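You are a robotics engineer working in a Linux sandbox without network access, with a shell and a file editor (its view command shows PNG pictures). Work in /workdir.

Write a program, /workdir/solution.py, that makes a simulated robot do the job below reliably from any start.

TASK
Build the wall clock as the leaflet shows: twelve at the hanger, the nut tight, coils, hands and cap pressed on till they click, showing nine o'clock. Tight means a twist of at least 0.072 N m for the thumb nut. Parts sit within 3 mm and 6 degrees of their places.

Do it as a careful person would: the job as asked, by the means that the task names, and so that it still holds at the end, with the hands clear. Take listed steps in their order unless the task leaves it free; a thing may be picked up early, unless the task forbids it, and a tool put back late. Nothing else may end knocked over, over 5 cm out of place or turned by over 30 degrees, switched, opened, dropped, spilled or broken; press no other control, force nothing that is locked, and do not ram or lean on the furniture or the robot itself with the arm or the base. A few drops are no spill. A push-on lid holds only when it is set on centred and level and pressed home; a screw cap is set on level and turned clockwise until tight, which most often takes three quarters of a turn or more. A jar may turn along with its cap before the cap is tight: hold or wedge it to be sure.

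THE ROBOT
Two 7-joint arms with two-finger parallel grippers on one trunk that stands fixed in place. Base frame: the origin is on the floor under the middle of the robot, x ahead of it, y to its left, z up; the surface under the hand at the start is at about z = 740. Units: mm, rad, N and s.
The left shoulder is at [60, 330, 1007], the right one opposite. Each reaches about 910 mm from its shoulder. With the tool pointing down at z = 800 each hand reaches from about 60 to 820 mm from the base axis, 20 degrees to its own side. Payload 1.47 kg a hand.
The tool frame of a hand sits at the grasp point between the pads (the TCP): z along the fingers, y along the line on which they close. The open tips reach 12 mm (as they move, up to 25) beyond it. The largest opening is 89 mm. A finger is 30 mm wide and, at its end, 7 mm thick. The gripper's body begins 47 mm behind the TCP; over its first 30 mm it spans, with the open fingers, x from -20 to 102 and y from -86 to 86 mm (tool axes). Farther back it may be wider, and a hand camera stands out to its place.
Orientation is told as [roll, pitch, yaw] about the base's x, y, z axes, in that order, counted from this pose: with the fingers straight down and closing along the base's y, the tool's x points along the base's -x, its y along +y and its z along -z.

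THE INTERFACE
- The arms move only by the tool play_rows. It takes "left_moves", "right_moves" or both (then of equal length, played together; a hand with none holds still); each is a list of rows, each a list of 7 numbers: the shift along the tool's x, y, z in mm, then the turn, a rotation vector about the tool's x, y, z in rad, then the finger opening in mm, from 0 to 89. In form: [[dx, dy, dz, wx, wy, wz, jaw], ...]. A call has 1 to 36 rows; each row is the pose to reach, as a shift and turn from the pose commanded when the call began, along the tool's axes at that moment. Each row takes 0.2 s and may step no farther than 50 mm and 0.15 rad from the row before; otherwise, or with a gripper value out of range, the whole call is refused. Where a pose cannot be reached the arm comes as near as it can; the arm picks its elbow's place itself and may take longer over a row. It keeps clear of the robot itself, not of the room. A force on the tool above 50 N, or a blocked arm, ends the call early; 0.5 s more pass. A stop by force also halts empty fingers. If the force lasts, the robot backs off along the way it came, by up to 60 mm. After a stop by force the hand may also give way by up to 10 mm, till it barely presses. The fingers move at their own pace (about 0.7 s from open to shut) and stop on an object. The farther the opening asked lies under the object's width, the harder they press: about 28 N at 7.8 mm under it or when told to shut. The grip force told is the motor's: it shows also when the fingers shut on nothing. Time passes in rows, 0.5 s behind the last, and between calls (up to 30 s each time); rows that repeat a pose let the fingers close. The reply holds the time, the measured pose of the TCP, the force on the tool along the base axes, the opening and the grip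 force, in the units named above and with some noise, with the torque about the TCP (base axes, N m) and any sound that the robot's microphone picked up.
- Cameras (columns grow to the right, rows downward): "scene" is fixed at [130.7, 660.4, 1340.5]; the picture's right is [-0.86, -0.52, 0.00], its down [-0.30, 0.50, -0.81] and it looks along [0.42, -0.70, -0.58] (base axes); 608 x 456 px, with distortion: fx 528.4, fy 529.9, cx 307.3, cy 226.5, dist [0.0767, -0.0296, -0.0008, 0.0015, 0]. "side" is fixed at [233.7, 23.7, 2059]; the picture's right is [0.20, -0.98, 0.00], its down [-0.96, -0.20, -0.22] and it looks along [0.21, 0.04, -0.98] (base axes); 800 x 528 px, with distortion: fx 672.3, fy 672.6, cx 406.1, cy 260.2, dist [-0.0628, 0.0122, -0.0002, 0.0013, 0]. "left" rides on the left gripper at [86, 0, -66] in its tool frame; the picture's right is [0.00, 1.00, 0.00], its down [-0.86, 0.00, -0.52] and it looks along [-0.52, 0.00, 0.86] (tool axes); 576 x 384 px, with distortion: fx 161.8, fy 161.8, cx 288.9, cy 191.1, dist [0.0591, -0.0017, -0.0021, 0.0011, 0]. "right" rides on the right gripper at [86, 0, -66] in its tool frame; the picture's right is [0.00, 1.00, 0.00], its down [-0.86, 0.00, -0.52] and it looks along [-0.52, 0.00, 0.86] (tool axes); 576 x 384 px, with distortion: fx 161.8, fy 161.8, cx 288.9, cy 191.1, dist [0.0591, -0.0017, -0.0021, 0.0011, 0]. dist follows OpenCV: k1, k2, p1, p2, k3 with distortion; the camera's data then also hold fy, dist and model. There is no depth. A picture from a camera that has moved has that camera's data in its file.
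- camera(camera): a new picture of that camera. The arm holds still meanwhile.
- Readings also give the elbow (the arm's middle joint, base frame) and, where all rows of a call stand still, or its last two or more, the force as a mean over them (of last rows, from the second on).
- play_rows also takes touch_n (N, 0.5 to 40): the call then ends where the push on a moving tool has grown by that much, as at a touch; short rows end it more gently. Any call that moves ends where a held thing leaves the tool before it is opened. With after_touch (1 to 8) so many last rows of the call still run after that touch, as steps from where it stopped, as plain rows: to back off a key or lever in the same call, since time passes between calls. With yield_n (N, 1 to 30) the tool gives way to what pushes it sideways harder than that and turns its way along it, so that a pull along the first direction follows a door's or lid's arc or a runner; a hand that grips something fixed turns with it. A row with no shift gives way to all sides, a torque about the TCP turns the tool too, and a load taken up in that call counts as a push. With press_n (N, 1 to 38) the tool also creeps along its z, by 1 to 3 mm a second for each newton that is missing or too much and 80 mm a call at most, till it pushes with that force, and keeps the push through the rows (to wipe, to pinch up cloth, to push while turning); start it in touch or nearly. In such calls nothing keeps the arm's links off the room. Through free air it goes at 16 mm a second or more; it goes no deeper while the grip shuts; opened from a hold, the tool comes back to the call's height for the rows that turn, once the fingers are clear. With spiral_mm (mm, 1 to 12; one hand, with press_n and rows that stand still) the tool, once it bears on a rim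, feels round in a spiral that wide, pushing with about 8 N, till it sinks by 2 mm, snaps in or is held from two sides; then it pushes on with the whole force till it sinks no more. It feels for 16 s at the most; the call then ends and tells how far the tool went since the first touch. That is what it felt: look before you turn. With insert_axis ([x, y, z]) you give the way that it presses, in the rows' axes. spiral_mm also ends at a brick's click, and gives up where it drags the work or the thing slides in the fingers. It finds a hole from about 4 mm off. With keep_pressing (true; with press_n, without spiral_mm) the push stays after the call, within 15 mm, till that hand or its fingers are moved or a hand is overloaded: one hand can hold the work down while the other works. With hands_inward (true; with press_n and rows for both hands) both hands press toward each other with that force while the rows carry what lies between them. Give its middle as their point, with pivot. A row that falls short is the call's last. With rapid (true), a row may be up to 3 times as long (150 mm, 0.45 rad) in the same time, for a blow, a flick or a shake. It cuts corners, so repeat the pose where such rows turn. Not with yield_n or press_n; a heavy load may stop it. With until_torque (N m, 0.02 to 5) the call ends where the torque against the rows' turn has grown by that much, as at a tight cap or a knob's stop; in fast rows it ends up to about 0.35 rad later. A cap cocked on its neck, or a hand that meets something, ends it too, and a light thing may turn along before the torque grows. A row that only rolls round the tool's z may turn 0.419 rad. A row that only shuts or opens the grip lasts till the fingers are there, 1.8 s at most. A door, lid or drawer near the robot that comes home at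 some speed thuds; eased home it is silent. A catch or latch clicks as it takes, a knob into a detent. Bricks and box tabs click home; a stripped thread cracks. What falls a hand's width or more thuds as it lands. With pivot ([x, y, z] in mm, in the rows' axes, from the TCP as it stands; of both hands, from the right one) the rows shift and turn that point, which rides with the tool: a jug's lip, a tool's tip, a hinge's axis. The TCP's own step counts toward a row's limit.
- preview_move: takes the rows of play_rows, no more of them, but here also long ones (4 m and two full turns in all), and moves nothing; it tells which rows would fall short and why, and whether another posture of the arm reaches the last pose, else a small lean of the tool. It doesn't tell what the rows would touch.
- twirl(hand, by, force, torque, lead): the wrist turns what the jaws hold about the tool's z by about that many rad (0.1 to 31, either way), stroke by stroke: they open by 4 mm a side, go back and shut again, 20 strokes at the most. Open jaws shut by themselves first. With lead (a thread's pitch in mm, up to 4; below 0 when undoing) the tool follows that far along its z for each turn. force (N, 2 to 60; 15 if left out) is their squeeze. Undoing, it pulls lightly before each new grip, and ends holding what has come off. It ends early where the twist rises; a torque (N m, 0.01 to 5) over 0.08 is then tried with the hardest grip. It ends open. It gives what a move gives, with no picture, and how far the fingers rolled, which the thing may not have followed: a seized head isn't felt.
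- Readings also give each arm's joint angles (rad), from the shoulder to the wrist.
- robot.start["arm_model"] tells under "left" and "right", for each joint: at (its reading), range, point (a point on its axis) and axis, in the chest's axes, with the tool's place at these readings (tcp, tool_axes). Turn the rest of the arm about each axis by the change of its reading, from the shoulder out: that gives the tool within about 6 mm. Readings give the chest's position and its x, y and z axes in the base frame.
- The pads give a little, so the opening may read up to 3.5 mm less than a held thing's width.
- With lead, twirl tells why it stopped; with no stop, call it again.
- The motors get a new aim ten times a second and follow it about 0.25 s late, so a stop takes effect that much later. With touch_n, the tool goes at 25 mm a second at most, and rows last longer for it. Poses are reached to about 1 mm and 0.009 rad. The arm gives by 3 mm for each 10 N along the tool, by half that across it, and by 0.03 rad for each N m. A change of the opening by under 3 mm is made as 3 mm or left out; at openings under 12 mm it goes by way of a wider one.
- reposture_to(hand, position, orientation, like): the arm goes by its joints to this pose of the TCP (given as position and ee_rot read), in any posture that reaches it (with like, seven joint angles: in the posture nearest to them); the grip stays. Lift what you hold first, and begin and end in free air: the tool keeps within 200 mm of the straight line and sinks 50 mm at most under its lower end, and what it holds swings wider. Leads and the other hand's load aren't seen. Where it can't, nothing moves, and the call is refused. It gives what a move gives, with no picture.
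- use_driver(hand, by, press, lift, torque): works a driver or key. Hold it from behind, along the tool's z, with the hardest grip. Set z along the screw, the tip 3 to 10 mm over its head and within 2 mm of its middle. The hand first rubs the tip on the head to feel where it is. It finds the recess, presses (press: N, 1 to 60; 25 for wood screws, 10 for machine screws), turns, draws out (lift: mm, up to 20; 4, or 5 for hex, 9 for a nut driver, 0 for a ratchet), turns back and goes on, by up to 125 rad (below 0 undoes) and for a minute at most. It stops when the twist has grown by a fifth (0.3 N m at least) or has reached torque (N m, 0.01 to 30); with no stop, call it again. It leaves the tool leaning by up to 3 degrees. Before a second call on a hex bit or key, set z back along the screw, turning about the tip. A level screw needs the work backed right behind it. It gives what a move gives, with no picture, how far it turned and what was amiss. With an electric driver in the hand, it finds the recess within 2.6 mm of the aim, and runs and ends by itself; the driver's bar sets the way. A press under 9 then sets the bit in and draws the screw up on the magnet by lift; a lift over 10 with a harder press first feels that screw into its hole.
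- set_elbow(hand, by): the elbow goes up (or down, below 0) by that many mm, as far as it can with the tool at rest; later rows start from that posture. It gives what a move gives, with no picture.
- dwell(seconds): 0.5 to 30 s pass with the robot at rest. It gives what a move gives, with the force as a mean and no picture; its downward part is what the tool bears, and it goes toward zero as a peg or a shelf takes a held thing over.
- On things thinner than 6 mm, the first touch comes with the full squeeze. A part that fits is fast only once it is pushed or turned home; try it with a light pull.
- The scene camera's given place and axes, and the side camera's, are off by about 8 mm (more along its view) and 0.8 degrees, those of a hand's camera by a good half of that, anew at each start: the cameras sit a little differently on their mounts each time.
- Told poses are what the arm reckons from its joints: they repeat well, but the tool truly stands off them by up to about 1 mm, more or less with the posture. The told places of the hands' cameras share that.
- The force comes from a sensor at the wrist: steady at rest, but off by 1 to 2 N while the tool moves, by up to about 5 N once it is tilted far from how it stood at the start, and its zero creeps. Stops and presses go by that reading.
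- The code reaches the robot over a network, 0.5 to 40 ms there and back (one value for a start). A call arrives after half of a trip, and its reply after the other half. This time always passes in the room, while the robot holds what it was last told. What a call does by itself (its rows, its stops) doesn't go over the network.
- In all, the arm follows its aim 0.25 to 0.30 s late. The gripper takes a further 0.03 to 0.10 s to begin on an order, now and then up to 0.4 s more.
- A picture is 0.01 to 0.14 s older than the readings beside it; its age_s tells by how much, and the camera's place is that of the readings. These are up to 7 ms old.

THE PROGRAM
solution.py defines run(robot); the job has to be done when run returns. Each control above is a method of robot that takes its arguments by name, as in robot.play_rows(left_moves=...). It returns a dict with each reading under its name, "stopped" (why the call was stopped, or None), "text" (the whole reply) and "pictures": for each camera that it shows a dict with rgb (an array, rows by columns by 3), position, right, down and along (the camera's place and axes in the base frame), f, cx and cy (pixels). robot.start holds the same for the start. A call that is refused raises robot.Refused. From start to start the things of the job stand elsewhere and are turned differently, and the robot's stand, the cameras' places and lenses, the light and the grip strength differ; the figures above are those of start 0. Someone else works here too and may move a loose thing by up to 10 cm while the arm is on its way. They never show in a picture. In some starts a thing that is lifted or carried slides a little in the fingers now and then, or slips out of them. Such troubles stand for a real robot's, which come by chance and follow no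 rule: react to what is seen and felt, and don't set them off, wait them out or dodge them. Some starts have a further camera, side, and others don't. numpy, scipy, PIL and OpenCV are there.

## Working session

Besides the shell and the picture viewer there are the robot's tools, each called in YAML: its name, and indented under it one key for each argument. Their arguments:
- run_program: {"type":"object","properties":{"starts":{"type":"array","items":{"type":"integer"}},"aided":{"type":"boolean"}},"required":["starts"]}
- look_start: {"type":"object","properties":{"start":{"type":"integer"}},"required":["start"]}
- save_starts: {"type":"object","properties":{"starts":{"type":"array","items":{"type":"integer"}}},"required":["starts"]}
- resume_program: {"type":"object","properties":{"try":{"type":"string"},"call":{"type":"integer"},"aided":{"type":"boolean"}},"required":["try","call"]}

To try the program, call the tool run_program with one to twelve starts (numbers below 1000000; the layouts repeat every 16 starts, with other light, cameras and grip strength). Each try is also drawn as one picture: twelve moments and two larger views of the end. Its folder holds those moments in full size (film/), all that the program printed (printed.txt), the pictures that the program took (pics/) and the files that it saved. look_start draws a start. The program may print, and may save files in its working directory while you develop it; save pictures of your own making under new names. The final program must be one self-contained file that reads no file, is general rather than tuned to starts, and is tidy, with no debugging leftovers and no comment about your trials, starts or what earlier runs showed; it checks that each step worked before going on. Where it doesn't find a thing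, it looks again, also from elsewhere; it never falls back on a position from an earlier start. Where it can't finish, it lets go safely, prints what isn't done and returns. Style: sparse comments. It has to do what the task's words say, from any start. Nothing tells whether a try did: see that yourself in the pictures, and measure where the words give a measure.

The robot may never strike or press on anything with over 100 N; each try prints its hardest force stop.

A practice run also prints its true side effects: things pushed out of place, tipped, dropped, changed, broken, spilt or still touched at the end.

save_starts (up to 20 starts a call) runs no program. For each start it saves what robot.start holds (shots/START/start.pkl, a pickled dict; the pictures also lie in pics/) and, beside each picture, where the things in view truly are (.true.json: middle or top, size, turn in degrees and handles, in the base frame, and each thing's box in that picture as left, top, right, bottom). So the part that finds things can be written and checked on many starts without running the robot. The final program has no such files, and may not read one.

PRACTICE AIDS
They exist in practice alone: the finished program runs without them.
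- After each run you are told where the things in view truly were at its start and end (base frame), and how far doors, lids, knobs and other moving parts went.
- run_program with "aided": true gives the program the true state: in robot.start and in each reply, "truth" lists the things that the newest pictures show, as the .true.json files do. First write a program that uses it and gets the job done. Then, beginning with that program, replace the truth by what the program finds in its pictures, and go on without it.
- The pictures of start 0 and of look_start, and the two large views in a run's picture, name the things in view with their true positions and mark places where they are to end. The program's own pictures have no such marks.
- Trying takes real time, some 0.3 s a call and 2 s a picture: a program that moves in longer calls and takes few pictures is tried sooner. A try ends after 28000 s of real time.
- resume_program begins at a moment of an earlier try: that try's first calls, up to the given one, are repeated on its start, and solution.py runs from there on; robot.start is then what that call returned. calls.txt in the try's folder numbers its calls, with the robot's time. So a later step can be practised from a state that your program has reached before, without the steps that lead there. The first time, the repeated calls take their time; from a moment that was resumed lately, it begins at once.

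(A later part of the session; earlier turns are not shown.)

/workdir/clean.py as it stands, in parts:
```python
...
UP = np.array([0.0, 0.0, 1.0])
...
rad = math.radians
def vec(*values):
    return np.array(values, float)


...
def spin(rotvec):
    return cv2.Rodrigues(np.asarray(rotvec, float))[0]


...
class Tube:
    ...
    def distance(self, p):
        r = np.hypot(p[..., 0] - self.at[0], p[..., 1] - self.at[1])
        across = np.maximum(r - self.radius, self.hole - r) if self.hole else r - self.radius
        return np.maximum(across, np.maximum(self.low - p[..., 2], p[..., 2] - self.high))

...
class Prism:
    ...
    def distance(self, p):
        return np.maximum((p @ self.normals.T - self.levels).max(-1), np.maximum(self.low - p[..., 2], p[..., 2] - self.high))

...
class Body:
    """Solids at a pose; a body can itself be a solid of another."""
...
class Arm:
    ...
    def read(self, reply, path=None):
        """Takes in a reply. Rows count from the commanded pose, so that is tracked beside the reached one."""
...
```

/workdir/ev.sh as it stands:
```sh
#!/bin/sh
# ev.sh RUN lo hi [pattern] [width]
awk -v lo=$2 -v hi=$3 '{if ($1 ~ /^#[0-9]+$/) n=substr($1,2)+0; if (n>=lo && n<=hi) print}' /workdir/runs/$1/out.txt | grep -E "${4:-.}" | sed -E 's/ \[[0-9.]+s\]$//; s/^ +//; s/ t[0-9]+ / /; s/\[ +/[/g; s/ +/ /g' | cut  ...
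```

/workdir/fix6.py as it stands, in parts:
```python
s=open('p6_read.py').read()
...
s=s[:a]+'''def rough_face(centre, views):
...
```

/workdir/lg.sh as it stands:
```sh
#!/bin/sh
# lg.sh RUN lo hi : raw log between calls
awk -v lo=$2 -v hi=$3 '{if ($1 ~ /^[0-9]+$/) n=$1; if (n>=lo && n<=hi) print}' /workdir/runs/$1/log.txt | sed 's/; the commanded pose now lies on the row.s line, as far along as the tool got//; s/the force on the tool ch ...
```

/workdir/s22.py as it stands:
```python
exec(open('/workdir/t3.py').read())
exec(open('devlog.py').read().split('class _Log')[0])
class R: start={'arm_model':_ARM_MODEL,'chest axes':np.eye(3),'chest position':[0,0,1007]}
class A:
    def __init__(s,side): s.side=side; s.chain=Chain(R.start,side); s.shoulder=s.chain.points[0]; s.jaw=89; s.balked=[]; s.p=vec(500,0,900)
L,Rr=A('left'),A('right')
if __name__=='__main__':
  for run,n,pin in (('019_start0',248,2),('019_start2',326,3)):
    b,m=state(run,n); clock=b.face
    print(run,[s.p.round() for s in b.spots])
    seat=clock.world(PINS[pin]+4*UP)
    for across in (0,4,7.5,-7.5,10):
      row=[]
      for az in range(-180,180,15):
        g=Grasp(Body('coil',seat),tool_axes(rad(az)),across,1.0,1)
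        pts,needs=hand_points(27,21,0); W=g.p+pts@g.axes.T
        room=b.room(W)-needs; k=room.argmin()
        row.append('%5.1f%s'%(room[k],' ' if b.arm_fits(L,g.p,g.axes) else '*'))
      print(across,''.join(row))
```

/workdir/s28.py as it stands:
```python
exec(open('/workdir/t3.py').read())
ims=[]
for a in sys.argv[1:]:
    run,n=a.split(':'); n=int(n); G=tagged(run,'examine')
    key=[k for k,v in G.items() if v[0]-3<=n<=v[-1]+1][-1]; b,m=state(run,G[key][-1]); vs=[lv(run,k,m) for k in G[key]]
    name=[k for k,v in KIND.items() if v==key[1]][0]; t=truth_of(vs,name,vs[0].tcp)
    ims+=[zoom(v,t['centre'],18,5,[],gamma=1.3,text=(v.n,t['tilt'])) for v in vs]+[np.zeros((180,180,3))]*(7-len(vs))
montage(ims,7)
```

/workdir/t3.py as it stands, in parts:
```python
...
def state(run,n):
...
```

```bash
cd /workdir && cat p3_view.py; ./ev.sh 026_start14 560 640 '.' 210
```

```text
FAINT = 0.04
TINTS = np.float32([[0.33, 0.33, 0.33], [0.8, 0, -0.8], [-0.4, 0.8, -0.4]])


def sample(image, pixels):
    flat = np.asarray(pixels, np.float32).reshape(-1, 2)
    padded = np.vstack([flat, np.zeros((-len(flat) % 512, 2), np.float32)]).reshape(-1, 512, 2)
    values = cv2.remap(image, padded, None, cv2.INTER_LINEAR, borderMode=cv2.BORDER_REPLICATE)
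    return values.reshape(-1, *image.shape[2:])[:len(flat)].reshape(np.shape(pixels)[:-1] + image.shape[2:])


def finger_hulls(jaw):
    half, tip = jaw / 2, tip_depth(jaw)
    blocks = [(16.5, [(half - 0.5, tip), (half + 7.5, tip), (half - 0.5, tip - 40), (half + 7.5, tip - 40)]),
              (13, [(half + 7, tip - 12), (half + 13, tip - 14), (half + 3, tip - 42), (half + 15, tip - 42)]),
              (18, [(half + 2, tip - 36), (half + 16, tip - 34), (half + 24, tip - 58), (64, -70), (9, -70)]),
              (28, [(0, -46), (50, -46), (0, -70), (50, -70)])]
    return [vec(*[(x, side * y, z) for y, z in corners for x in (-width, width)])
            for side in (1, -1) for width, corners in blocks]


class View:
    def __init__(self, picture, tcp, tool, jaw, mount):
        self.rgb = np.asarray(picture["rgb"])[..., :3].astype(np.float32)
        self.focal = vec(picture["f"], picture.get("fy", picture["f"]))
        self.centre = vec(picture["cx"], picture["cy"])
        self.dist = np.asarray(picture.get("dist", np.zeros(5)), float)
        self.tcp, self.tool, self.jaw = tcp, tool, jaw
        self.set_mount(mount)

    def set_mount(self, mount):
        self.place = self.tcp + self.tool @ (LENS_PLACE + mount[:3])
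        self.axes = self.tool @ spin(mount[3:6]) @ LENS_AXES
        self.open = np.zeros(self.rgb.shape[:2], np.uint8)
        self.open[4:-4, 4:-4] = 1
        for hull in finger_hulls(self.jaw):
            pixels = cv2.convexHull(np.int32(self.project(self.tcp + hull @ self.tool.T) * 16))
            cv2.fillConvexPoly(self.open, pixels, 0, shift=4)

    def project(self, points):
        local = (points - self.place) @ self.axes
        depth = np.maximum(local[..., 2], 1e-3)
        x, y = np.clip(local[..., 0] / depth, -3, 3), np.clip(local[..., 1] / depth, -3, 3)
        k1, k2, p1, p2, k3 = self.dist
        r2 = np.minimum(x * x + y * y, 9.0)
        gain = 1 + r2 * (k1 + r2 * (k2 + r2 * k3))
        u = x * gain + 2 * p1 * x * y + p2 * (r2 + 2 * x * x)
        v = y * gain + p1 * (r2 + 2 * y * y) + 2 * p2 * x * y
        return np.stack([u, v], -1) * self.focal + self.centre

    def rays(self, pixels):
        flat = (np.asarray(pixels, float).reshape(-1, 1, 2) - self.centre) / self.focal
        flat = cv2.undistortPointsIter(flat, np.eye(3), self.dist, None, None, (3, 30, 1e-7)).reshape(-1, 2)
        return unit(np.c_[flat, np.ones(len(flat))] @ self.axes.T).reshape(np.shape(pixels)[:-1] + (3,))

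    def sees(self, points):
        """Whether points are in the picture and not behind a finger."""
        return sample(self.open, self.project(points)) > 0

    def colours(self, points):
        return sample(self.rgb, self.project(points))

    @cached_property
    def tensor(self):
        """Squared relative contrast by doubled direction, at twice the picture's size."""
        fine = cv2.GaussianBlur(cv2.resize(self.rgb, None, fx=2, fy=2, interpolation=cv2.INTER_CUBIC), (0, 0), 1.1)
        light = cv2.GaussianBlur(fine.mean(2), (0, 0), 6) + 20
        fine = cv2.transform(fine, TINTS)
        gx, gy = cv2.Sobel(fine, -1, 1, 0) / 4, cv2.Sobel(fine, -1, 0, 1) / 4
        return np.dstack([(gx * gx - gy * gy).sum(2), 2 * (gx * gy).sum(2)]) / light[..., None] ** 2

    @cached_property
    def soft_tensor(self):
        size = np.linalg.norm(self.tensor, axis=-1, keepdims=True)
        return cv2.resize(cv2.GaussianBlur(self.tensor / (size + 4 * FAINT ** 2), (0, 0), 1.5), None, fx=0.5, fy=0.5)

    def edge_normals(self, points, tangents):
        pixels = self.project(points)
        along = unit(self.project(points + 0.3 * tangents) - pixels + 1e-9)
        x, y = along[:, 1], -along[:, 0]
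        return pixels, np.c_[x, y], np.c_[x * x - y * y, 2 * x * y]

    def edge_offsets(self, points, tangents, reach):
        """For each model edge point: the way across the edge, how far along it the picture's edge lies
        (mm), the pixels per mm, and how clear that edge is (0 to 1)."""
        across = unit(np.cross(points - self.place, tangents))
        pixels, normal, twice = self.edge_normals(points, tangents)
        scale = ((self.project(points + 0.3 * across) - pixels) * normal).sum(-1) / 0.3
        steps = np.arange(-math.ceil(reach * 3) - 1, math.ceil(reach * 3) + 2) / 2
        tensor = sample(self.tensor, 2 * (pixels[:, None] + steps[:, None] * normal[:, None]) + 0.5)
        energy = np.sqrt(np.maximum((tensor * twice[:, None]).sum(-1), 0))
        before, middle, after = energy[:, :-2], energy[:, 1:-1], energy[:, 2:]
        peak = (middle > before) & (middle >= after)
        places = steps[1:-1] + 0.25 * (after - before) / np.maximum(2 * middle - before - after, 1e-9) * peak
        clear = peak * middle ** 2 / (middle ** 2 + FAINT ** 2)
        best = np.arange(len(points)), (clear * middle ** 0.3 * np.exp(-0.5 * (places / reach) ** 2)).argmax(1)
        return across * np.sign(scale)[:, None], places[best] / np.abs(scale), np.abs(scale), clear[best]


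FINGER_EDGES = np.vstack([line((-14.4, 0.27, -20), (-14.4, 0.27, -7), 1), line((-10, 0.3, -1.15), (9, 0.3, -1.15), 1),
                          line((16, 3, -2.6), (16, 5.5, -2.6), 1), line((16, 6.8, -5), (16, 6.8, -13), 1)])


def edge_terms(view, points, tangents, reach):
    """Least-squares terms in pixels: the move of a point across its edge, the miss, and a weight."""
    across, offset, scale, clear = view.edge_offsets(points, tangents, reach)
    return across * scale[:, None], offset * scale, clear / (1 + (2 * offset * scale / reach) ** 2)


def seen_edges(body, view, others=()):
    points, tangents = np.hsplit(body.edges(view.place), 2)
    keep = view.sees(points)
    for other in others:
        keep &= ~other.hides(points, view.place)
    return points[keep], tangents[keep]


FREE = np.eye(6)
SHIFTS, FLAT = FREE[:3], FREE[[0, 1, 5]]


def fit(body, views, reaches=(3, 2, 1.2, 0.8), freedom=FREE, others=()):
    """Draws the body's edges onto those in the pictures; freedom's rows are the allowed shifts and turns."""
    for reach in reaches:
        middle = body.middle
        normal, push, agree, count = np.diag([1, 1, 1, 60, 60, 60]) * 0.5 / reach, np.zeros(6), 0.0, 1e-9
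        for view in views:
            points, tangents = seen_edges(body, view, others)
            if len(points) > 3:
                across, miss, weight = edge_terms(view, points, tangents, reach)
                jac = np.c_[across, np.cross(points - middle, across)]
                normal, push = normal + jac.T @ (jac * weight[:, None]), push + jac.T @ (weight * miss)
                agree, count = agree + weight.sum(), count + len(points)
        step = freedom.T @ np.linalg.solve(freedom @ normal @ freedom.T, freedom @ push)
        body.axes = spin(step[3:]) @ body.axes
        body.p = body.p + middle + step[:3] - body.middle
        body.score = agree / count
    return body


def finger_points(view):
    rows = np.vstack([(FINGER_EDGES + vec(0, view.jaw / 2, tip_depth(view.jaw), 0, 0, 0)) * vec(1, side, 1, 1, side, 1)
                      for side in (1, -1)])
    return view.tcp + rows[:, :3] @ view.tool.T, rows[:, 3:] @ view.tool.T


def calibrate(mount, finger_views, dial=None, dial_views=()):
    """The camera's shift and turn on its mount, from the fingers' outlines and the dial's holes."""
    level = dial.p[2] if dial else 0
    stiff = np.r_[[0.04] * 3, [1.2e4] * 3, 0, 0, 0.5, 0] + 1e-6
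    for reach in ((8, 6, 4) if dial is None else ()) + (2.5, 2, 1.5, 1, 0.8):
        normal = np.diag(stiff)
        push = -stiff * np.r_[mount, 0, 0, dial.p[2] - level if dial else 0, 0]
        for view in [*finger_views, *dial_views]:
            view.set_mount(mount)
            on_dial = view in dial_views
            points, tangents = seen_edges(dial, view) if on_dial else finger_points(view)
            if len(points):
                across, miss, weight = edge_terms(view, points, tangents, reach)
                moved = np.c_[across, np.cross(points - dial.p, across)[:, 2]] if on_dial else np.zeros((len(miss), 4))
                jac = np.c_[-across @ view.tool, -np.cross(points - view.place, across) @ view.tool, moved]
                weight = weight * (0.3 if on_dial else 1.0)
                normal, push = normal + jac.T @ (jac * weight[:, None]), push + jac.T @ (weight * miss)
        step = np.linalg.solve(normal, push)
        mount = mount + step[:6]
        if dial:
            dial.p, dial.axes = dial.p + step[6:9], spin(step[9] * UP) @ dial.axes
    return mount


#560 fit1 coil shift [-0.4 -0.4 0. ] tool [-0.2 0.6 -0. ] sc 0.46
#562 seize left width 20.4
#565 refcheck face [0.3 -0.6 0. ] 0.30
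#565 fit1 coil shift [-0. -0. -0.2] tool [-0. 0. 0.2] sc 0.39
#565 held_as_seen expected [605.5 80.2 793.7] seen coil p[605.5 80.2 794.4] yaw -89.6 tilt 0 sc 0.00 | err [-0.5 -0.8 -0.4] T0
#566 hover [605.7 88.7 806.8]
#567 lower short 2.85 foot [606.1 80. 781.4] F [0.6 -1.1 0.7]
#567 ease_in off [0.4 0. 1.4]
#570 press 22.0 fastened True foot [605.8 79.3 778.3] F [3.1 -3.4 0.2]
#580 confirm face 0.27
#580 sight_post pin p[606. 80.2 776. ] yaw 0.0 tilt 0 sc 0.00 clock face p[605.9 140.2 776. ] yaw 0.1 tilt 0 sc 0.27 | err [-0.1 -0.8 0.4] T0 dyaw 1.1
#580 on_post coil p[605.8 80.2 779.5] yaw -2.4 tilt 0 sc 0.40 | err [-0.2 -0.8 -0.3] T0 off [-0.2 -0. -0.5]
#586 confirm face 0.29
#586 sight_post shaft p[606. 140.2 760. ] yaw 0.0 tilt 0 sc 0.00 clock face p[606. 140.2 776. ] yaw -0.0 tilt 0 sc 0.29 | err [0. -0.8 0.4] T0 dyaw 1.0
#594 locate nut p[576.4 -85. 752. ] yaw 0.0 tilt 0 sc 0.46 | err [-0.6 -0. 0. ] T0
#594 examine nut at [577. -85. 752.] -> nut p[576.4 -85. 752. ] yaw 0.0 tilt 0 sc 0.46 | err [-0.6 -0. 0. ] T0
#594 plan_fitting az -45 lean 0 x_up 0.00 pt [0. 0. 22.9] jaw 34
#596 fit1 nut shift [0.2 -0.6 0. ] tool [0.6 0.3 0. ] sc 0.69
#598 seize left width 21.2
#600 TESTDROP nut [608. 53. 806.]
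Once more, as the nut slipped in the fingers
#605 recover done
#611 confirm face 0.28
#611 sight_post shaft p[606.1 140.1 760. ] yaw 0.0 tilt 0 sc 0.00 clock face p[606.1 140.1 776. ] yaw -0.1 tilt 0 sc 0.28 | err [0.1 -0.9 0.4] T0 dyaw 0.9
#611 on_post None off None
#623 locate nut p[611.5 28.2 752. ] yaw -0.0 tilt 0 sc 0.56 | err [-0.5 -0.8 0. ] T180
#623 examine nut at [608. 53. 752.] -> nut p[611.5 28.2 752. ] yaw -0.0 tilt 0 sc 0.56 | err [-0.5 -0.8 0. ] T180
#623 plan_fitting az -75 lean 0 x_up 0.00 pt [0. 0. 22.9] jaw 34
#625 fit1 nut shift [0.3 0.1 0. ] tool [-0. -0.3 0. ] sc 0.50
#627 seize left width 21.2
#629 TESTDROP nut [606. 139. 818.]
Once more, as the nut slipped in the fingers
#634 recover done
#640 confirm face 0.29
#640 sight_post shaft p[606.1 140.1 760. ] yaw 0.0 tilt 0 sc 0.00 clock face p[606.1 140.1 776. ] yaw -0.1 tilt 0 sc 0.29 | err [0.1 -0.9 0.4] T0 dyaw 0.9
#640 on_post nut p[606.5 139.5 778.6] yaw 0.0 tilt 0 sc 0.62 | err [-0.5 -0.5 -1.4] T180 off [0.4 -0.6 -1.4]
#640 plan_fitting None
Once more, as the fingers can't get at the nut
```

```bash
cd /workdir && ./ev.sh 026_start17 575 680 '.' 210 | grep -v -E 'confirm|fit1|refcheck' | head -50
```

```text
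#578 screw_down fastened True
#586 sight_post shaft p[557.1 141.9 760. ] yaw 0.0 tilt 0 sc 0.00 clock face p[557.1 141.9 776. ] yaw -0.2 tilt 0 sc 0.33 | err [-0.9 -0.1 0.4] T0 dyaw -0.2
#586 on_post nut p[557.2 142.4 779. ] yaw 0.0 tilt 0 sc 0.63 | err [-0.8 0.4 -1. ] T0 off [0. 0.5 -1. ]
#594 sight_post shaft p[557.1 141.8 760. ] yaw 0.0 tilt 0 sc 0.00 clock face p[557.1 141.8 776. ] yaw -0.2 tilt 0 sc 0.33 | err [-0.9 -0.2 0.4] T0 dyaw -0.2
#602 locate hour p[579.6 -8.4 752. ] yaw -53.0 tilt 0 sc 0.47 | err [0.1 0.6 0.5] T0 dyaw 0.0
#602 examine hour at [581. -10. 752.] -> hour p[579.6 -8.4 752. ] yaw -53.0 tilt 0 sc 0.47 | err [0.1 0.6 0.5] T0 dyaw 0.0
#602 plan_fitting az -53 lean 0 x_up 0.00 pt [0. 0. 23.5] jaw 26
#606 seize left width 14.0
#608 TESTDROP hour [575. 77. 821.]
Once more, as the hour hand slipped in the fingers
#613 recover done
#619 sight_post shaft p[557.1 141.7 760. ] yaw 0.0 tilt 0 sc 0.00 clock face p[557.1 141.7 776. ] yaw -0.2 tilt 0 sc 0.35 | err [-0.9 -0.3 0.4] T0 dyaw -0.2
#619 on_post None off None
#627 locate hour p[574.8 79.7 780. ] yaw 38.1 tilt 0 sc 0.41 | err [-0.4 0.4 0.5] T0 dyaw 0.1
#633 locate hour p[574.8 79.7 780. ] yaw 38.1 tilt 0 sc 0.41 | err [-0.3 0.4 0.5] T0 dyaw 0.1
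#633 examine hour at [581. 80. 780.] -> hour p[574.8 79.7 780. ] yaw 38.1 tilt 0 sc 0.41 | err [-0.3 0.4 0.5] T0 dyaw 0.1
#633 plan_fitting None
#633 plan_ferry None None
Once more, as the fingers can't get at the hour hand
#634 recover done
#640 sight_post shaft p[557.1 141.6 760. ] yaw 0.0 tilt 0 sc 0.00 clock face p[557.1 141.6 776. ] yaw -0.1 tilt 0 sc 0.34 | err [-0.9 -0.4 0.4] T0 dyaw -0.1
#640 on_post None off None
#657 survey cap(457,-81,752|1.4) coil(580,84,780|2.5) cap(588,56,752|3.1) cap(616,68,752|2.2) cap(643,107,752|2.1) minute(661,-157,740|1.3)
#666 locate hour p[574.8 79.7 780. ] yaw 38.5 tilt 0 sc 0.40 | err [-0.4 0.5 0.5] T0 dyaw 0.5
#674 locate hour p[574.9 79.9 780. ] yaw 38.4 tilt 0 sc 0.40 | err [-0.3 0.6 0.5] T0 dyaw 0.4
#674 examine hour at [580. 84. 780.] -> None
```

```bash
cd /workdir && ./ev.sh 026_start20 560 900 '.' 200 | grep -v -E 'confirm|fit1|refcheck|sight_post' | head -90
```

```text
#560 drag right [650.5 -114.7 783.9] -> [689.1 -104.3 783.9]
#568 locate minute p[652.1 -114.4 752. ] yaw 47.1 tilt 0 sc 0.47 | err [-0.3 0.3 0.5] T0 dyaw 0.1
#568 examine minute at [699. -94. 752.] -> minute p[652.1 -114.4 752. ] yaw 47.1 tilt 0 sc 0.47 | err [-0.3 0.3 0.5] T0 dyaw 0.1
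#568 plan_fitting None
#568 plan_ferry right az -133 lean 0 x_up 0.00 pt [0. 0. 22.9] jaw 24
#573 seize right width 12.1
#574 plan_laying [585.8 -13.4 778.4] z_axis [0. 0. -1.] -> minute p[585.7 -13.4 752.1] yaw -149.0 tilt 0 sc 0.00 | err [-98.5 77.3 -21.4] T4 dyaw 168.0
#575 TESTDROP minute [596. -27. 807.]
Once more, as the minute hand slipped in the fingers
#580 recover done
#595 locate minute p[599.3 -17.2 759.2] yaw -169.4 tilt 91 sc 0.48 | err [0. -0.5 1.3] T90 dyaw 90.6
#595 examine minute at [582. -28. 752.] -> minute p[599.3 -17.2 759.2] yaw -169.4 tilt 91 sc 0.48 | err [0. -0.5 1.3] T90 dyaw 90.6
#595 plan_fitting None
#595 plan_ferry None None
#597 lower short 6.82 foot None F [0.4 -0.1 -0.2]
#599 drag left [598.6 -13.9 787.7] -> [638.6 -13.9 787.7]
#607 locate minute p[610.9 -29.6 759.4] yaw -73.0 tilt 90 sc 0.59 | err [0.1 -0.6 1.5] T90 dyaw -90.0
#607 examine minute at [625. -17. 752.] -> minute p[610.9 -29.6 759.4] yaw -73.0 tilt 90 sc 0.59 | err [0.1 -0.6 1.5] T90 dyaw -90.0
#607 plan_fitting None
#607 plan_ferry None None
#610 lower short 5.81 foot None F [0.5 0.1 -0.4]
#612 drag left [614.2 -28.6 787.9] -> [654.2 -28.6 787.9]
#621 locate minute p[619.8 -27.1 758.1] yaw -81.9 tilt 175 sc 0.43 | err [-1.3 1.4 -0.6] T175 dyaw -178.9
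#627 locate minute p[620.2 -27.2 758.6] yaw -82.3 tilt 175 sc 0.47 | err [-1. 1.4 -0.4] T175 dyaw -179.3
#627 examine minute at [658. -42. 752.] -> minute p[620.2 -27.2 758.6] yaw -82.3 tilt 175 sc 0.47 | err [-1. 1.4 -0.4] T175 dyaw -179.3
#627 plan_fitting None
#627 plan_ferry left az 97 lean 3 x_up 0.00 pt [0. -0. 24.4] jaw 19
#632 seize left width 12.1
#633 plan_laying [498.8 5.1 803.3] z_axis [0.76 -0.56 -0.34] -> minute p[514.4 -6.4 796.1] yaw 143.2 tilt 106 sc 0.00 | err [-111.3 42.9 -1.1] T177 dyaw 39.2
#635 lower short 2.74 foot [514.7 -6.1 798.3] F [0.1 0.2 -1.2]
#649 locate minute p[532.5 -36.7 757.5] yaw 142.6 tilt 177 sc 0.49 | err [0.5 -0.8 -1.2] T0 dyaw 0.6
#649 examine minute at [514. -6. 752.] -> minute p[532.5 -36.7 757.5] yaw 142.6 tilt 177 sc 0.49 | err [0.5 -0.8 -1.2] T0 dyaw 0.6
#649 plan_fitting None
#649 plan_ferry None None
#653 lower short 7.29 foot None F [0.8 -0.2 -0.4]
#655 drag left [532.4 -36.9 782.6] -> [552.4 -2.2 782.6]
#665 locate minute p[535.7 -31.9 758.9] yaw 146.6 tilt 76 sc 0.45 | err [0.8 -0.1 2. ] T90 dyaw 90.6
#671 locate minute p[535.2 -32.7 759.3] yaw 146.1 tilt 89 sc 0.53 | err [0.6 -0.7 1.5] T90 dyaw 90.1
#671 examine minute at [541. 6. 752.] -> minute p[535.2 -32.7 759.3] yaw 146.1 tilt 89 sc 0.53 | err [0.6 -0.7 1.5] T90 dyaw 90.1
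#671 plan_fitting None
#671 plan_ferry None None
#675 lower short 6.73 foot None F [0.7 0.5 0.1]
#677 drag left [537.1 -29.9 787.9] -> [577.1 -29.9 787.9]
#685 locate minute p[536.9 -27.9 759.7] yaw 147.7 tilt 99 sc 0.37 | err [-0.7 -2.2 1.2] T90 dyaw 93.7
#693 locate minute p[533.5 -33. 759.5] yaw 144.0 tilt 91 sc 0.53 | err [0.5 -0.5 1.5] T90 dyaw 90.0
#693 examine minute at [565. -22. 752.] -> minute p[533.5 -33. 759.5] yaw 144.0 tilt 91 sc 0.53 | err [0.5 -0.5 1.5] T90 dyaw 90.0
#693 plan_fitting None
#693 plan_ferry None None
#697 lower short 6.57 foot None F [0.8 0.4 0.6]
#699 drag left [535.6 -30.3 787.9] -> [575.6 -30.3 787.9]
#707 locate minute p[542.8 -24.3 760.2] yaw 115.8 tilt 175 sc 0.61 | err [0.3 -0.5 1.3] T176 dyaw 179.8
#707 examine minute at [564. -22. 752.] -> minute p[542.8 -24.3 760.2] yaw 115.8 tilt 175 sc 0.61 | err [0.3 -0.5 1.3] T176 dyaw 179.8
#707 plan_fitting None
#707 plan_ferry left az -63 lean 15 x_up -0.26 pt [11.5 -0. 22.9] jaw 24
#713 seize left width 12.1
#714 plan_laying [551. -31.6 793.9] z_axis [0.85 0.41 -0.34] -> minute p[571.1 -21.9 796.8] yaw -157.5 tilt 91 sc 0.00 | err [40. -14.5 2.8] T176 dyaw -93.5
#716 lower short 2.01 foot [571.1 -22.2 798.3] F [1.1 0.4 -0.1]
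Once more, as the minute hand won't lie upright
#719 recover done
#735 locate minute p[556.4 24.8 759. ] yaw -70.1 tilt 94 sc 0.35 | err [-2.1 -1.2 1. ] T90 dyaw -94.1
#742 locate minute p[556.8 24.7 759. ] yaw -70.6 tilt 93 sc 0.34 | err [-1.9 -1.2 1.1] T90 dyaw -94.6
#742 examine minute at [574. -21. 752.] -> None
#764 survey cap(525,-155,740|0.3) minute(556,19,752|1.6) cap(587,54,752|3.6) coil(589,190,780|2.5) cap(618,67,752|2.4) cap(636,186,752|2.5) cap(767,195,740|3.0)
#775 locate minute p[558.3 25.4 758.5] yaw -71.2 tilt 103 sc 0.32 | err [-0.6 -0.4 -0.5] T90 dyaw -95.2
#786 locate minute p[557.2 24.7 759.2] yaw -70.6 tilt 94 sc 0.32 | err [-1.5 -1.3 1.1] T90 dyaw -94.6
#786 examine minute at [556. 19. 752.] -> None
#794 locate minute p[558.4 141.3 780. ] yaw 165.9 tilt 0 sc 0.19 | err [-23. 140.1 27.5] T90 dyaw 141.9
#800 locate minute p[558.5 141.6 780. ] yaw 166.5 tilt 0 sc 0.09 | err [-23. 140.2 27.5] T90 dyaw 142.5
#800 examine minute at [590. 190. 780.] -> None
#810 examine minute at [768. 195. 740.] -> None
#840 survey cap(525,-155,740|0.4) minute(556,20,752|1.5) cap(585,54,752|2.8) cap(617,67,752|2.5) cap(642,174,752|2.5)
#851 locate minute p[558.4 25.6 757.9] yaw -71.1 tilt 102 sc 0.31 | err [-0.5 -0.2 -0.9] T90 dyaw -95.1
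#861 locate minute p[555.4 24.1 755.8] yaw -69.3 tilt 25 sc 0.32 | err [-0.9 -1.2 1.8] T90 dyaw -93.3
#861 examine minute at [556. 20. 752.] -> None
#869 locate minute p[601.2 74.1 780. ] yaw 40.4 tilt 0 sc 0.26 | err [54.4 81. 27.5] T90 dyaw 16.4
#879 locate minute p[571.5 64.8 780. ] yaw 17.5 tilt 0 sc 0.26 | err [28.6 64.8 27.5] T90 dyaw -6.5
#879 examine minute at [617. 68. 752.] -> None
#887 locate minute p[579.6 64.1 780. ] yaw 25.6 tilt 0 sc 0.23 | err [35.7 66.7 27.5] T90 dyaw 1.6
#893 locate minute p[591.7 68.3 780. ] yaw -172.2 tilt 0 sc 0.26 | err [9.9 59.6 27.5] T90 dyaw 163.8
#893 examine minute at [586. 54. 752.] -> None
```

```bash
cd /workdir && for r in runs/01[6-9]_* runs/02[0-9]_*; do if [ -f $r/out.txt ]; then echo "$r drops=$(grep -c TESTDROP $r/out.txt) | $(grep 'Once more' $r/out.txt | sed 's/Once more, as //; s/the //g; s/ in fingers//' | sort | uniq -c | awk '{$1=$1};1' | tr '\n' ';' | cut -c1-170) $(grep -c 'is built' $r/out.txt)"; fi; done
```

```text
runs/016_start0 drops=0 |  0
runs/016_start1 drops=0 |  0
runs/016_start2 drops=0 |  0
runs/016_start3 drops=0 |  0
runs/016_start4 drops=0 |  0
runs/016_start7 drops=0 |  0
runs/017_start2 drops=0 |  0
runs/018_start0 drops=0 |  0
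runs/018_start1 drops=0 | 14 face isn't where it was seen; 0
runs/018_start2 drops=0 | 7 face isn't where it was seen; 0
runs/019_start0 drops=0 | 1 coil lies awkwardly;1 fingers can't get at cap; 0
runs/019_start1 drops=0 | 1 movement slipped;1 nut slides over thread, so it is upside down; 1
runs/019_start2 drops=0 | 1 coil has slid;1 coil lies awkwardly;1 coil won't lie upright;1 grip missed cap; 1
runs/020_start11 drops=0 | 1 case isn't where it was seen;1 movement slipped; 0
runs/020_start3 drops=0 | 1 coil slipped;1 face doesn't go on;1 hour hand slipped;1 movement slipped; 1
runs/020_start4 drops=0 | 1 cap slipped;1 face has slid; 1
runs/020_start5 drops=0 | 1 left arm stopped short; 1
runs/020_start6 drops=0 | 1 face slipped; 1
runs/020_start7 drops=0 | 2 cap slipped;1 cap won't lie upright;1 coil has slid;1 coil slipped; 1
runs/021_start11 drops=0 |  0
runs/021_start6 drops=0 |  0
runs/022_start11 drops=0 |  0
runs/022_start5 drops=0 | 14 right arm stopped short; 0
runs/023_start10 drops=0 |  1
runs/023_start11 drops=0 | 1 coil has slid;1 hour hand slipped;1 minute hand slipped; 1
runs/023_start12 drops=0 | 4 cap isn't felt where it was seen;2 fingers can't get at cap;8 something is in way of fingers at cap; 0
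runs/023_start13 drops=0 |  1
runs/023_start8 drops=0 |  1
runs/023_start9 drops=0 | 1 face isn't where it was seen;1 fingers can't get at hour hand; 1
runs/024_start0 drops=1 | 1 movement slipped; 0
runs/024_start12 drops=1 | 1 minute hand slipped; 1
runs/024_start14 drops=1 | 1 movement slipped; 0
runs/024_start15 drops=6 | 2 cap slipped;2 coil slipped;1 face slipped;1 hour hand slipped;1 minute hand slipped; 1
runs/025_start0 drops=4 | 2 face slipped;14 it found no way there; nothing moved;2 movement slipped; 0
runs/025_start14 drops=6 | 2 coil has moved;2 coil slipped;8 face isn't where it was seen;2 movement slipped;1 nut slides over thread, so it is upside down;4 nut slipped; 0
runs/025_start17 drops=1 | 1 movement slipped; 0
runs/025_start18 drops=5 | 1 cap slipped;2 coil slipped;1 movement doesn't go on;3 movement slipped;1 nut slipped; 1
runs/025_start19 drops=2 | 2 coil slipped;12 coil won't lie upright; 0
runs/025_start20 drops=3 | 2 coil slipped;12 coil won't lie upright;1 movement slipped; 0
runs/026_start0 drops=9 | 1 coil has slid;1 coil slipped;3 face slipped;3 hour hand slipped;1 minute hand slipped;2 movement slipped;1 nut slipped; 1
runs/026_start14 drops=6 | 2 coil slipped;1 coil won't lie upright;12 fingers can't get at nut;2 movement slipped;2 nut slipped; 0
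runs/026_start17 drops=8 | 2 coil slipped;1 face slipped;13 fingers can't get at hour hand;1 hour hand slipped;2 movement slipped;3 nut slipped; 0
runs/026_start19 drops=4 | 1 hour hand slipped;2 minute hand slipped;1 nut slipped; 1
runs/026_start20 drops=5 | 1 coil doesn't go on;2 coil slipped;2 fingers can't get at minute hand;2 minute hand slipped;2 minute hand won't lie upright;1 movement slipped; 0
runs/026_start21 drops=2 | 1 coil doesn't go on;2 face slipped;2 movement slipped; 0
```

```bash
cd /workdir && ./ev.sh 026_start20 535 562 '.' 200 | grep -v -E 'confirm|fit1|refcheck|sight_post'; ./lg.sh 026_start20 556 561 260;  ./lg.sh 026_start20 596 599 260; ./lg.sh 026_start20 651 655 260; python3 s28.py 026_start20:649 026_start20:595 026_start20:627 026_start20:742 026_start17:633
```

```text
#539 on_post hour p[561.6 140. 790.2] yaw 88.5 tilt 0 sc 0.45 | err [-0. -0.5 0.7] T0 dyaw -0.5 off [0. 0.2 1.2]
#556 locate minute p[650.5 -114.7 752. ] yaw 47.2 tilt 0 sc 0.51 | err [-0.9 1. 0.5] T0 dyaw 0.2
#556 examine minute at [654. -113. 752.] -> minute p[650.5 -114.7 752. ] yaw 47.2 tilt 0 sc 0.51 | err [-0.9 1. 0.5] T0 dyaw 0.2
#556 plan_fitting None
#556 plan_ferry None None
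#558 lower short 4.39 foot None F [0.4 -0.1 0.3]
#560 drag right [650.5 -114.7 783.9] -> [689.1 -104.3 783.9]
556 camera right ('examine', 'minute', 545)
   >>> locate minute p[ 650.5 -114.7  752. ] yaw 47.2 tilt 0 sc 0.51 | err [-0.9  1.   0.5] T0 dyaw 0.2 [1.4s]
   >>> examine minute at [ 654. -113.  752.] -> minute p[ 650.5 -114.7  752. ] yaw 47.2 tilt 0 sc 0.51 | err [-0.9  1.   0.5] T0 dyaw 0.2 [1.9s]
   >>> plan_fitting None [0.0s]
   >>> plan_ferry None None [1.7s]
557 right=(28, [25.57, -2.46, -17.96, 0.53, 0.19, 2.4, 4.0]) -> 1382.7 [650.7, -114.7, 808.8] [0.002, -0.002, -2.88] [0.5, 0.1, 0.9] [-0.03, 0.08, 0.0] 4.7 0.1 []
558 right=(20, [-0.03, -0.02, 29.98, 0.0, 0.0, 0.0, 4.0]) touch_n=2.5 -> 1387.0 [650.3, -114.7, 783.3] [0.002, -0.003, -2.88] [0.4, -0.1, 0.3] [-0.01, 0.06, 0.01] 0.0 6.2 ["stopped in row 19 (right hand): TOUCH"]
   >>> lower short 4.39 foot None F [ 0.4 -0.1  0.3] [0.0s]
559 right=(14, [40.02, 0.0, 0.04, 0.0, 0.0, -0.0, 4.0]) press_n=4.0 -> 1390.3 [688.9, -104.3, 777.6] [-0.002, -0.002, -2.88] [0.3, 0.1, 0.6] [-0.05, 0.05, 0.0] 3.1 0.0 []
560 right=(4, [-0.08, -0.08, -40.0, 0.0, 0.0, 0.0, 4.0]) -> 1391.7 [688.6, -104.5, 818.4] [-0.004, 0.0, -2.88] [0.3, -0.1, 0.5] [-0.01, 0.05, 0.0] 3.1 0.1 []
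   >>> drag right [ 650.5 -114.7  783.9] -> [ 689.1 -104.3  783.9] [0.0s]
561 right=(28, [30.29, -29.16, 14.6, 0.49, -0.23, 2.22, 89.0]) -> 1397.9 [710.0, -68.3, 802.8] [-0.002, -0.434, 1.139] [0.5, -0.2, 0.7] [-0.04, 0.09, 0.04] 88.9 0.1 []
596 left=(23, [20.51, 19.34, -23.77, 0.0, 0.0, 1.75, 4.0]) -> 1486.9 [598.8, -14.3, 812.9] [0.0, -0.002, -3.14] [0.6, 0.0, -0.9] [-0.02, 0.1, -0.01] 4.7 0.0 []
597 left=(20, [-0.02, -0.07, 30.04, 0.0, 0.0, 0.0, 4.0]) touch_n=2.5 -> 1490.7 [599.0, -14.0, 789.5] [0.0, -0.002, -3.14] [0.4, -0.1, -0.2] [0.03, 0.09, -0.01] 4.7 0.1 ["stopped in row 16 (left hand): TOUCH"]
   >>> lower short 6.82 foot None F [ 0.4 -0.1 -0.2] [0.0s]
598 left=(14, [39.94, -0.01, -0.02, 0.0, 0.0, 0.0, 4.0]) press_n=4.0 -> 1494.0 [638.6, -14.0, 779.7] [-0.005, -0.002, 3.142] [0.4, -0.1, -0.7] [0.01, 0.06, -0.02] 3.9 0.2 []
599 left=(4, [-0.08, -0.2, -40.0, 0.0, 0.0, 0.0, 4.0]) -> 1495.3 [638.3, -13.5, 819.9] [-0.005, 0.0, 3.142] [0.4, 0.0, -1.0] [-0.02, 0.07, -0.02] 3.9 0.1 []
   >>> drag left [598.6 -13.9 787.7] -> [638.6 -13.9 787.7] [0.0s]
651 reposture_to hand=left position=[541.76, -19.35, 895.0] orientation=[-0.0, -0.21, -1.16] -> 1651.7 [541.4, -19.5, 895.4] [0.0, -0.208, -1.162] [0.2, -0.1, -0.5] [0.0, 0.03, -0.02] 88.9 0.1 []
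652 left=(14, [6.09, -15.48, 88.11, 0.1, 0.19, 0.93, 4.0]) -> 1655.6 [532.5, -36.6, 807.8] [0.0, -0.004, -2.094] [0.8, -0.2, -0.6] [0.01, 0.12, -0.02] 4.7 0.1 []
653 left=(20, [-0.03, 0.01, 30.03, 0.0, 0.0, 0.0, 4.0]) touch_n=2.5 -> 1659.2 [532.8, -36.6, 784.9] [0.0, -0.004, -2.094] [0.8, -0.2, -0.4] [0.01, 0.12, -0.03] 4.7 0.0 ["stopped in row 15 (left hand): TOUCH"]
   >>> lower short 7.29 foot None F [ 0.8 -0.2 -0.4] [0.0s]
654 left=(14, [39.92, -0.02, -0.04, 0.0, 0.0, 0.0, 4.0]) press_n=4.0 -> 1662.5 [552.2, -3.0, 777.9] [-0.002, -0.002, -2.096] [-0.8, -0.9, 2.0] [-0.03, 0.12, -0.01] 3.5 0.0 []
655 left=(4, [-0.08, -0.08, -40.0, 0.0, 0.0, 0.0, 4.0]) -> 1663.8 [552.3, -2.2, 816.8] [-0.002, -0.002, -2.094] [0.4, 0.0, -0.8] [0.0, 0.09, -0.03] 3.9 0.1 []
   >>> drag left [532.4 -36.9 782.6] -> [552.4  -2.2 782.6] [0.0s]
```

View /workdir/v/a.png

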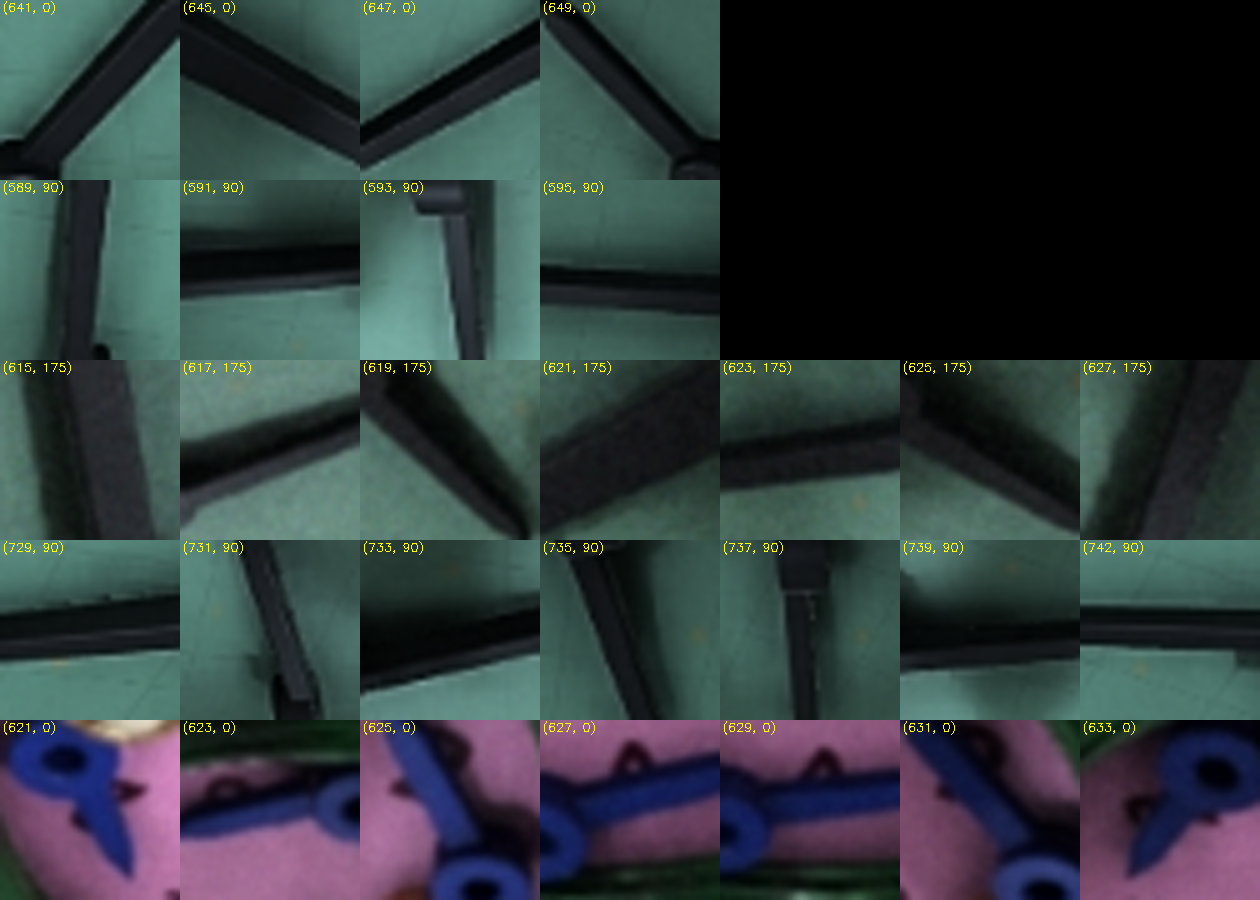

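```bash
cd /workdir && cat > s36.py <<'E'
exec(open('s22.py').read().split("if __name__")[0])
for run,n,body in (('026_start20',556,Body('minute',vec(650.5,-114.7,752),spin(UP*rad(47.2)))),('026_start20',649,Body('minute',vec(532.5,-36.7,757.5),spin(UP*rad(142.6))@spin(vec(math.pi,0,0)))),('026_start17',633,Body('hour',vec(574.8,79.7,780),spin(UP*rad(38.1))))):
    b,m=state(run,n)
    print(run,n,[(s.p.round(),round(min(s.unlike.values()),1),round(float(body.distance(s.p+np.outer((4,16,28),UP)).min()),1)) for s in b.spots])
E
python3 s36.py; ./ev.sh 026_start21 330 420 '.' 200 | grep -v -E 'confirm|fit1|refcheck|sight_post' | head -40
```

```text
026_start20 556 [(array([ 526., -155.,  740.]), np.float64(0.3), 118.4), (array([586.,  54., 752.]), np.float64(3.7), 165.7), (array([619.,  68., 752.]), np.float64(2.6), 160.3), (array([587., -99., 752.]), np.float64(2.2), 54.9), (array([623., -99., 752.]), np.float64(2.2), 25.8), (array([ 653., -113.,  752.]), np.float64(1.8), -1.3)]
026_start20 649 [(array([ 526., -155.,  740.]), np.float64(0.3), 95.9), (array([586.,  54., 752.]), np.float64(3.7), 99.5), (array([619.,  68., 752.]), np.float64(2.6), 129.9), (array([587., -99., 752.]), np.float64(2.2), 76.9), (array([ 699., -143.,  740.]), np.float64(2.1), 191.6), (array([582., -39., 752.]), np.float64(2.1), 43.7), (array([530., -35., 752.]), np.float64(2.3), -1.0)]
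026_start17 633 [(array([ 661., -157.,  740.]), np.float64(1.1), 237.4), (array([ 678., -146.,  740.]), np.float64(1.3), 239.5), (array([ 488., -144.,  740.]), np.float64(3.0), 210.1), (array([ 528., -148.,  740.]), np.float64(1.0), 181.3), (array([450., -87., 740.]), np.float64(2.7), 201.8), (array([461., -25., 752.]), np.float64(2.3), 147.9), (array([579.,  84., 780.]), 2.5, -0.9), (array([616.,  69., 752.]), np.float64(2.5), 31.6)]
#335 sight_case case p[608. 139.3 752. ] yaw -0.0 tilt 0 sc 0.33 | err [-0. -0.7 0. ] T0
#335 fit_movement True movement p[608.2 139.1 761. ] yaw -0.1 tilt 0 sc 0.41 | err [-0. -0.8 1.2] T0 dyaw 0.9
#341 seize left width 8.1
#344 held_as_seen expected [607.6 138.9 821.7] seen dial p[607.8 138.9 821.8] yaw -0.3 tilt 0 sc 0.70 | err [0.7 -1.1 1.2] T0 dyaw -0.3
#345 hover [634.3 210.2 805.7]
#346 lower short 12.86 foot [608.5 139. 787.4] F [0.5 0.3 0.9]
#348 lower short 4.66 foot [608.9 138.7 779.4] F [1.7 -0.4 0.4]
#350 lower short 3.16 foot [608. 139. 777.8] F [0.9 0.2 1.2]
#350 ease_in off [0.1 -0.1 1.7]
#360 sight_face face p[605.9 139.1 776.5] yaw 0.7 tilt 0 sc 0.00 | err [-0. -0.9 0.9] T0 dyaw -0.3
#374 locate coil p[473. -34.5 740. ] yaw -13.3 tilt 0 sc 0.52 | err [0. -0.5 0.2] T0
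#374 locate nut p[473. -34.7 740. ] yaw 0.0 tilt 0 sc 0.31 | err [-120. 70.3 -12. ] T0
#374 examine coil at [476. -33. 740.] -> coil p[473. -34.5 740. ] yaw -13.3 tilt 0 sc 0.52 | err [0. -0.5 0.2] T0
#374 plan_fitting az -45 lean 0 x_up 0.00 pt [8.5 0. 23.9] jaw 33
#378 seize left width 22.1
#381 held_as_seen expected [666.8 139.5 793.2] seen coil p[666.8 139.5 795.1] yaw 0.5 tilt 0 sc 0.00 | err [-0.2 -1.5 1.3] T0
#382 hover [658. 139.1 806.1]
#383 lower short 4.58 foot [667.2 139.4 783.1] F [0.1 0. 1.4]
#385 lower short 4.58 foot [666.4 138.9 783.1] F [0.1 0.6 2. ]
#387 lower short 4.58 foot [666.2 139.1 783.1] F [0.2 0. 1.6]
#389 lower short 4.58 foot [666.1 139.3 783.1] F [0.2 0.1 1.4]
#391 lower short 4.58 foot [666.3 139. 783.1] F [0.2 -0.1 1.4]
Once more, as the coil doesn't go on
#393 plan_laying [555.1 -30.5 778.1] z_axis [0. 0. -1.] -> coil p[562.1 -35.6 752. ] yaw -36.0 tilt 0 sc 0.00 | err [1.1 1.4 0.2] T0
#395 lower short 18.17 foot [562.2 -35.5 769.7] F [0.4 -0.3 1.3]
#397 recover done
#403 on_post None off None
#411 locate coil p[560.7 -40.8 758.7] yaw 0.0 tilt 42 sc 0.32 | err [1.4 -9. 4.8] T0
#411 locate nut p[560.6 -38.2 752. ] yaw -0.0 tilt 0 sc 0.29 | err [-32.4 66.8 0. ] T0
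#417 locate coil p[560.4 -38.7 752. ] yaw 9.3 tilt 0 sc 0.30 | err [-0.6 -1.7 0.2] T0
#417 locate nut p[560.5 -38.4 752. ] yaw -0.0 tilt 0 sc 0.28 | err [-32.5 66.6 0. ] T0
#417 examine coil at [562. -36. 752.] -> None
```

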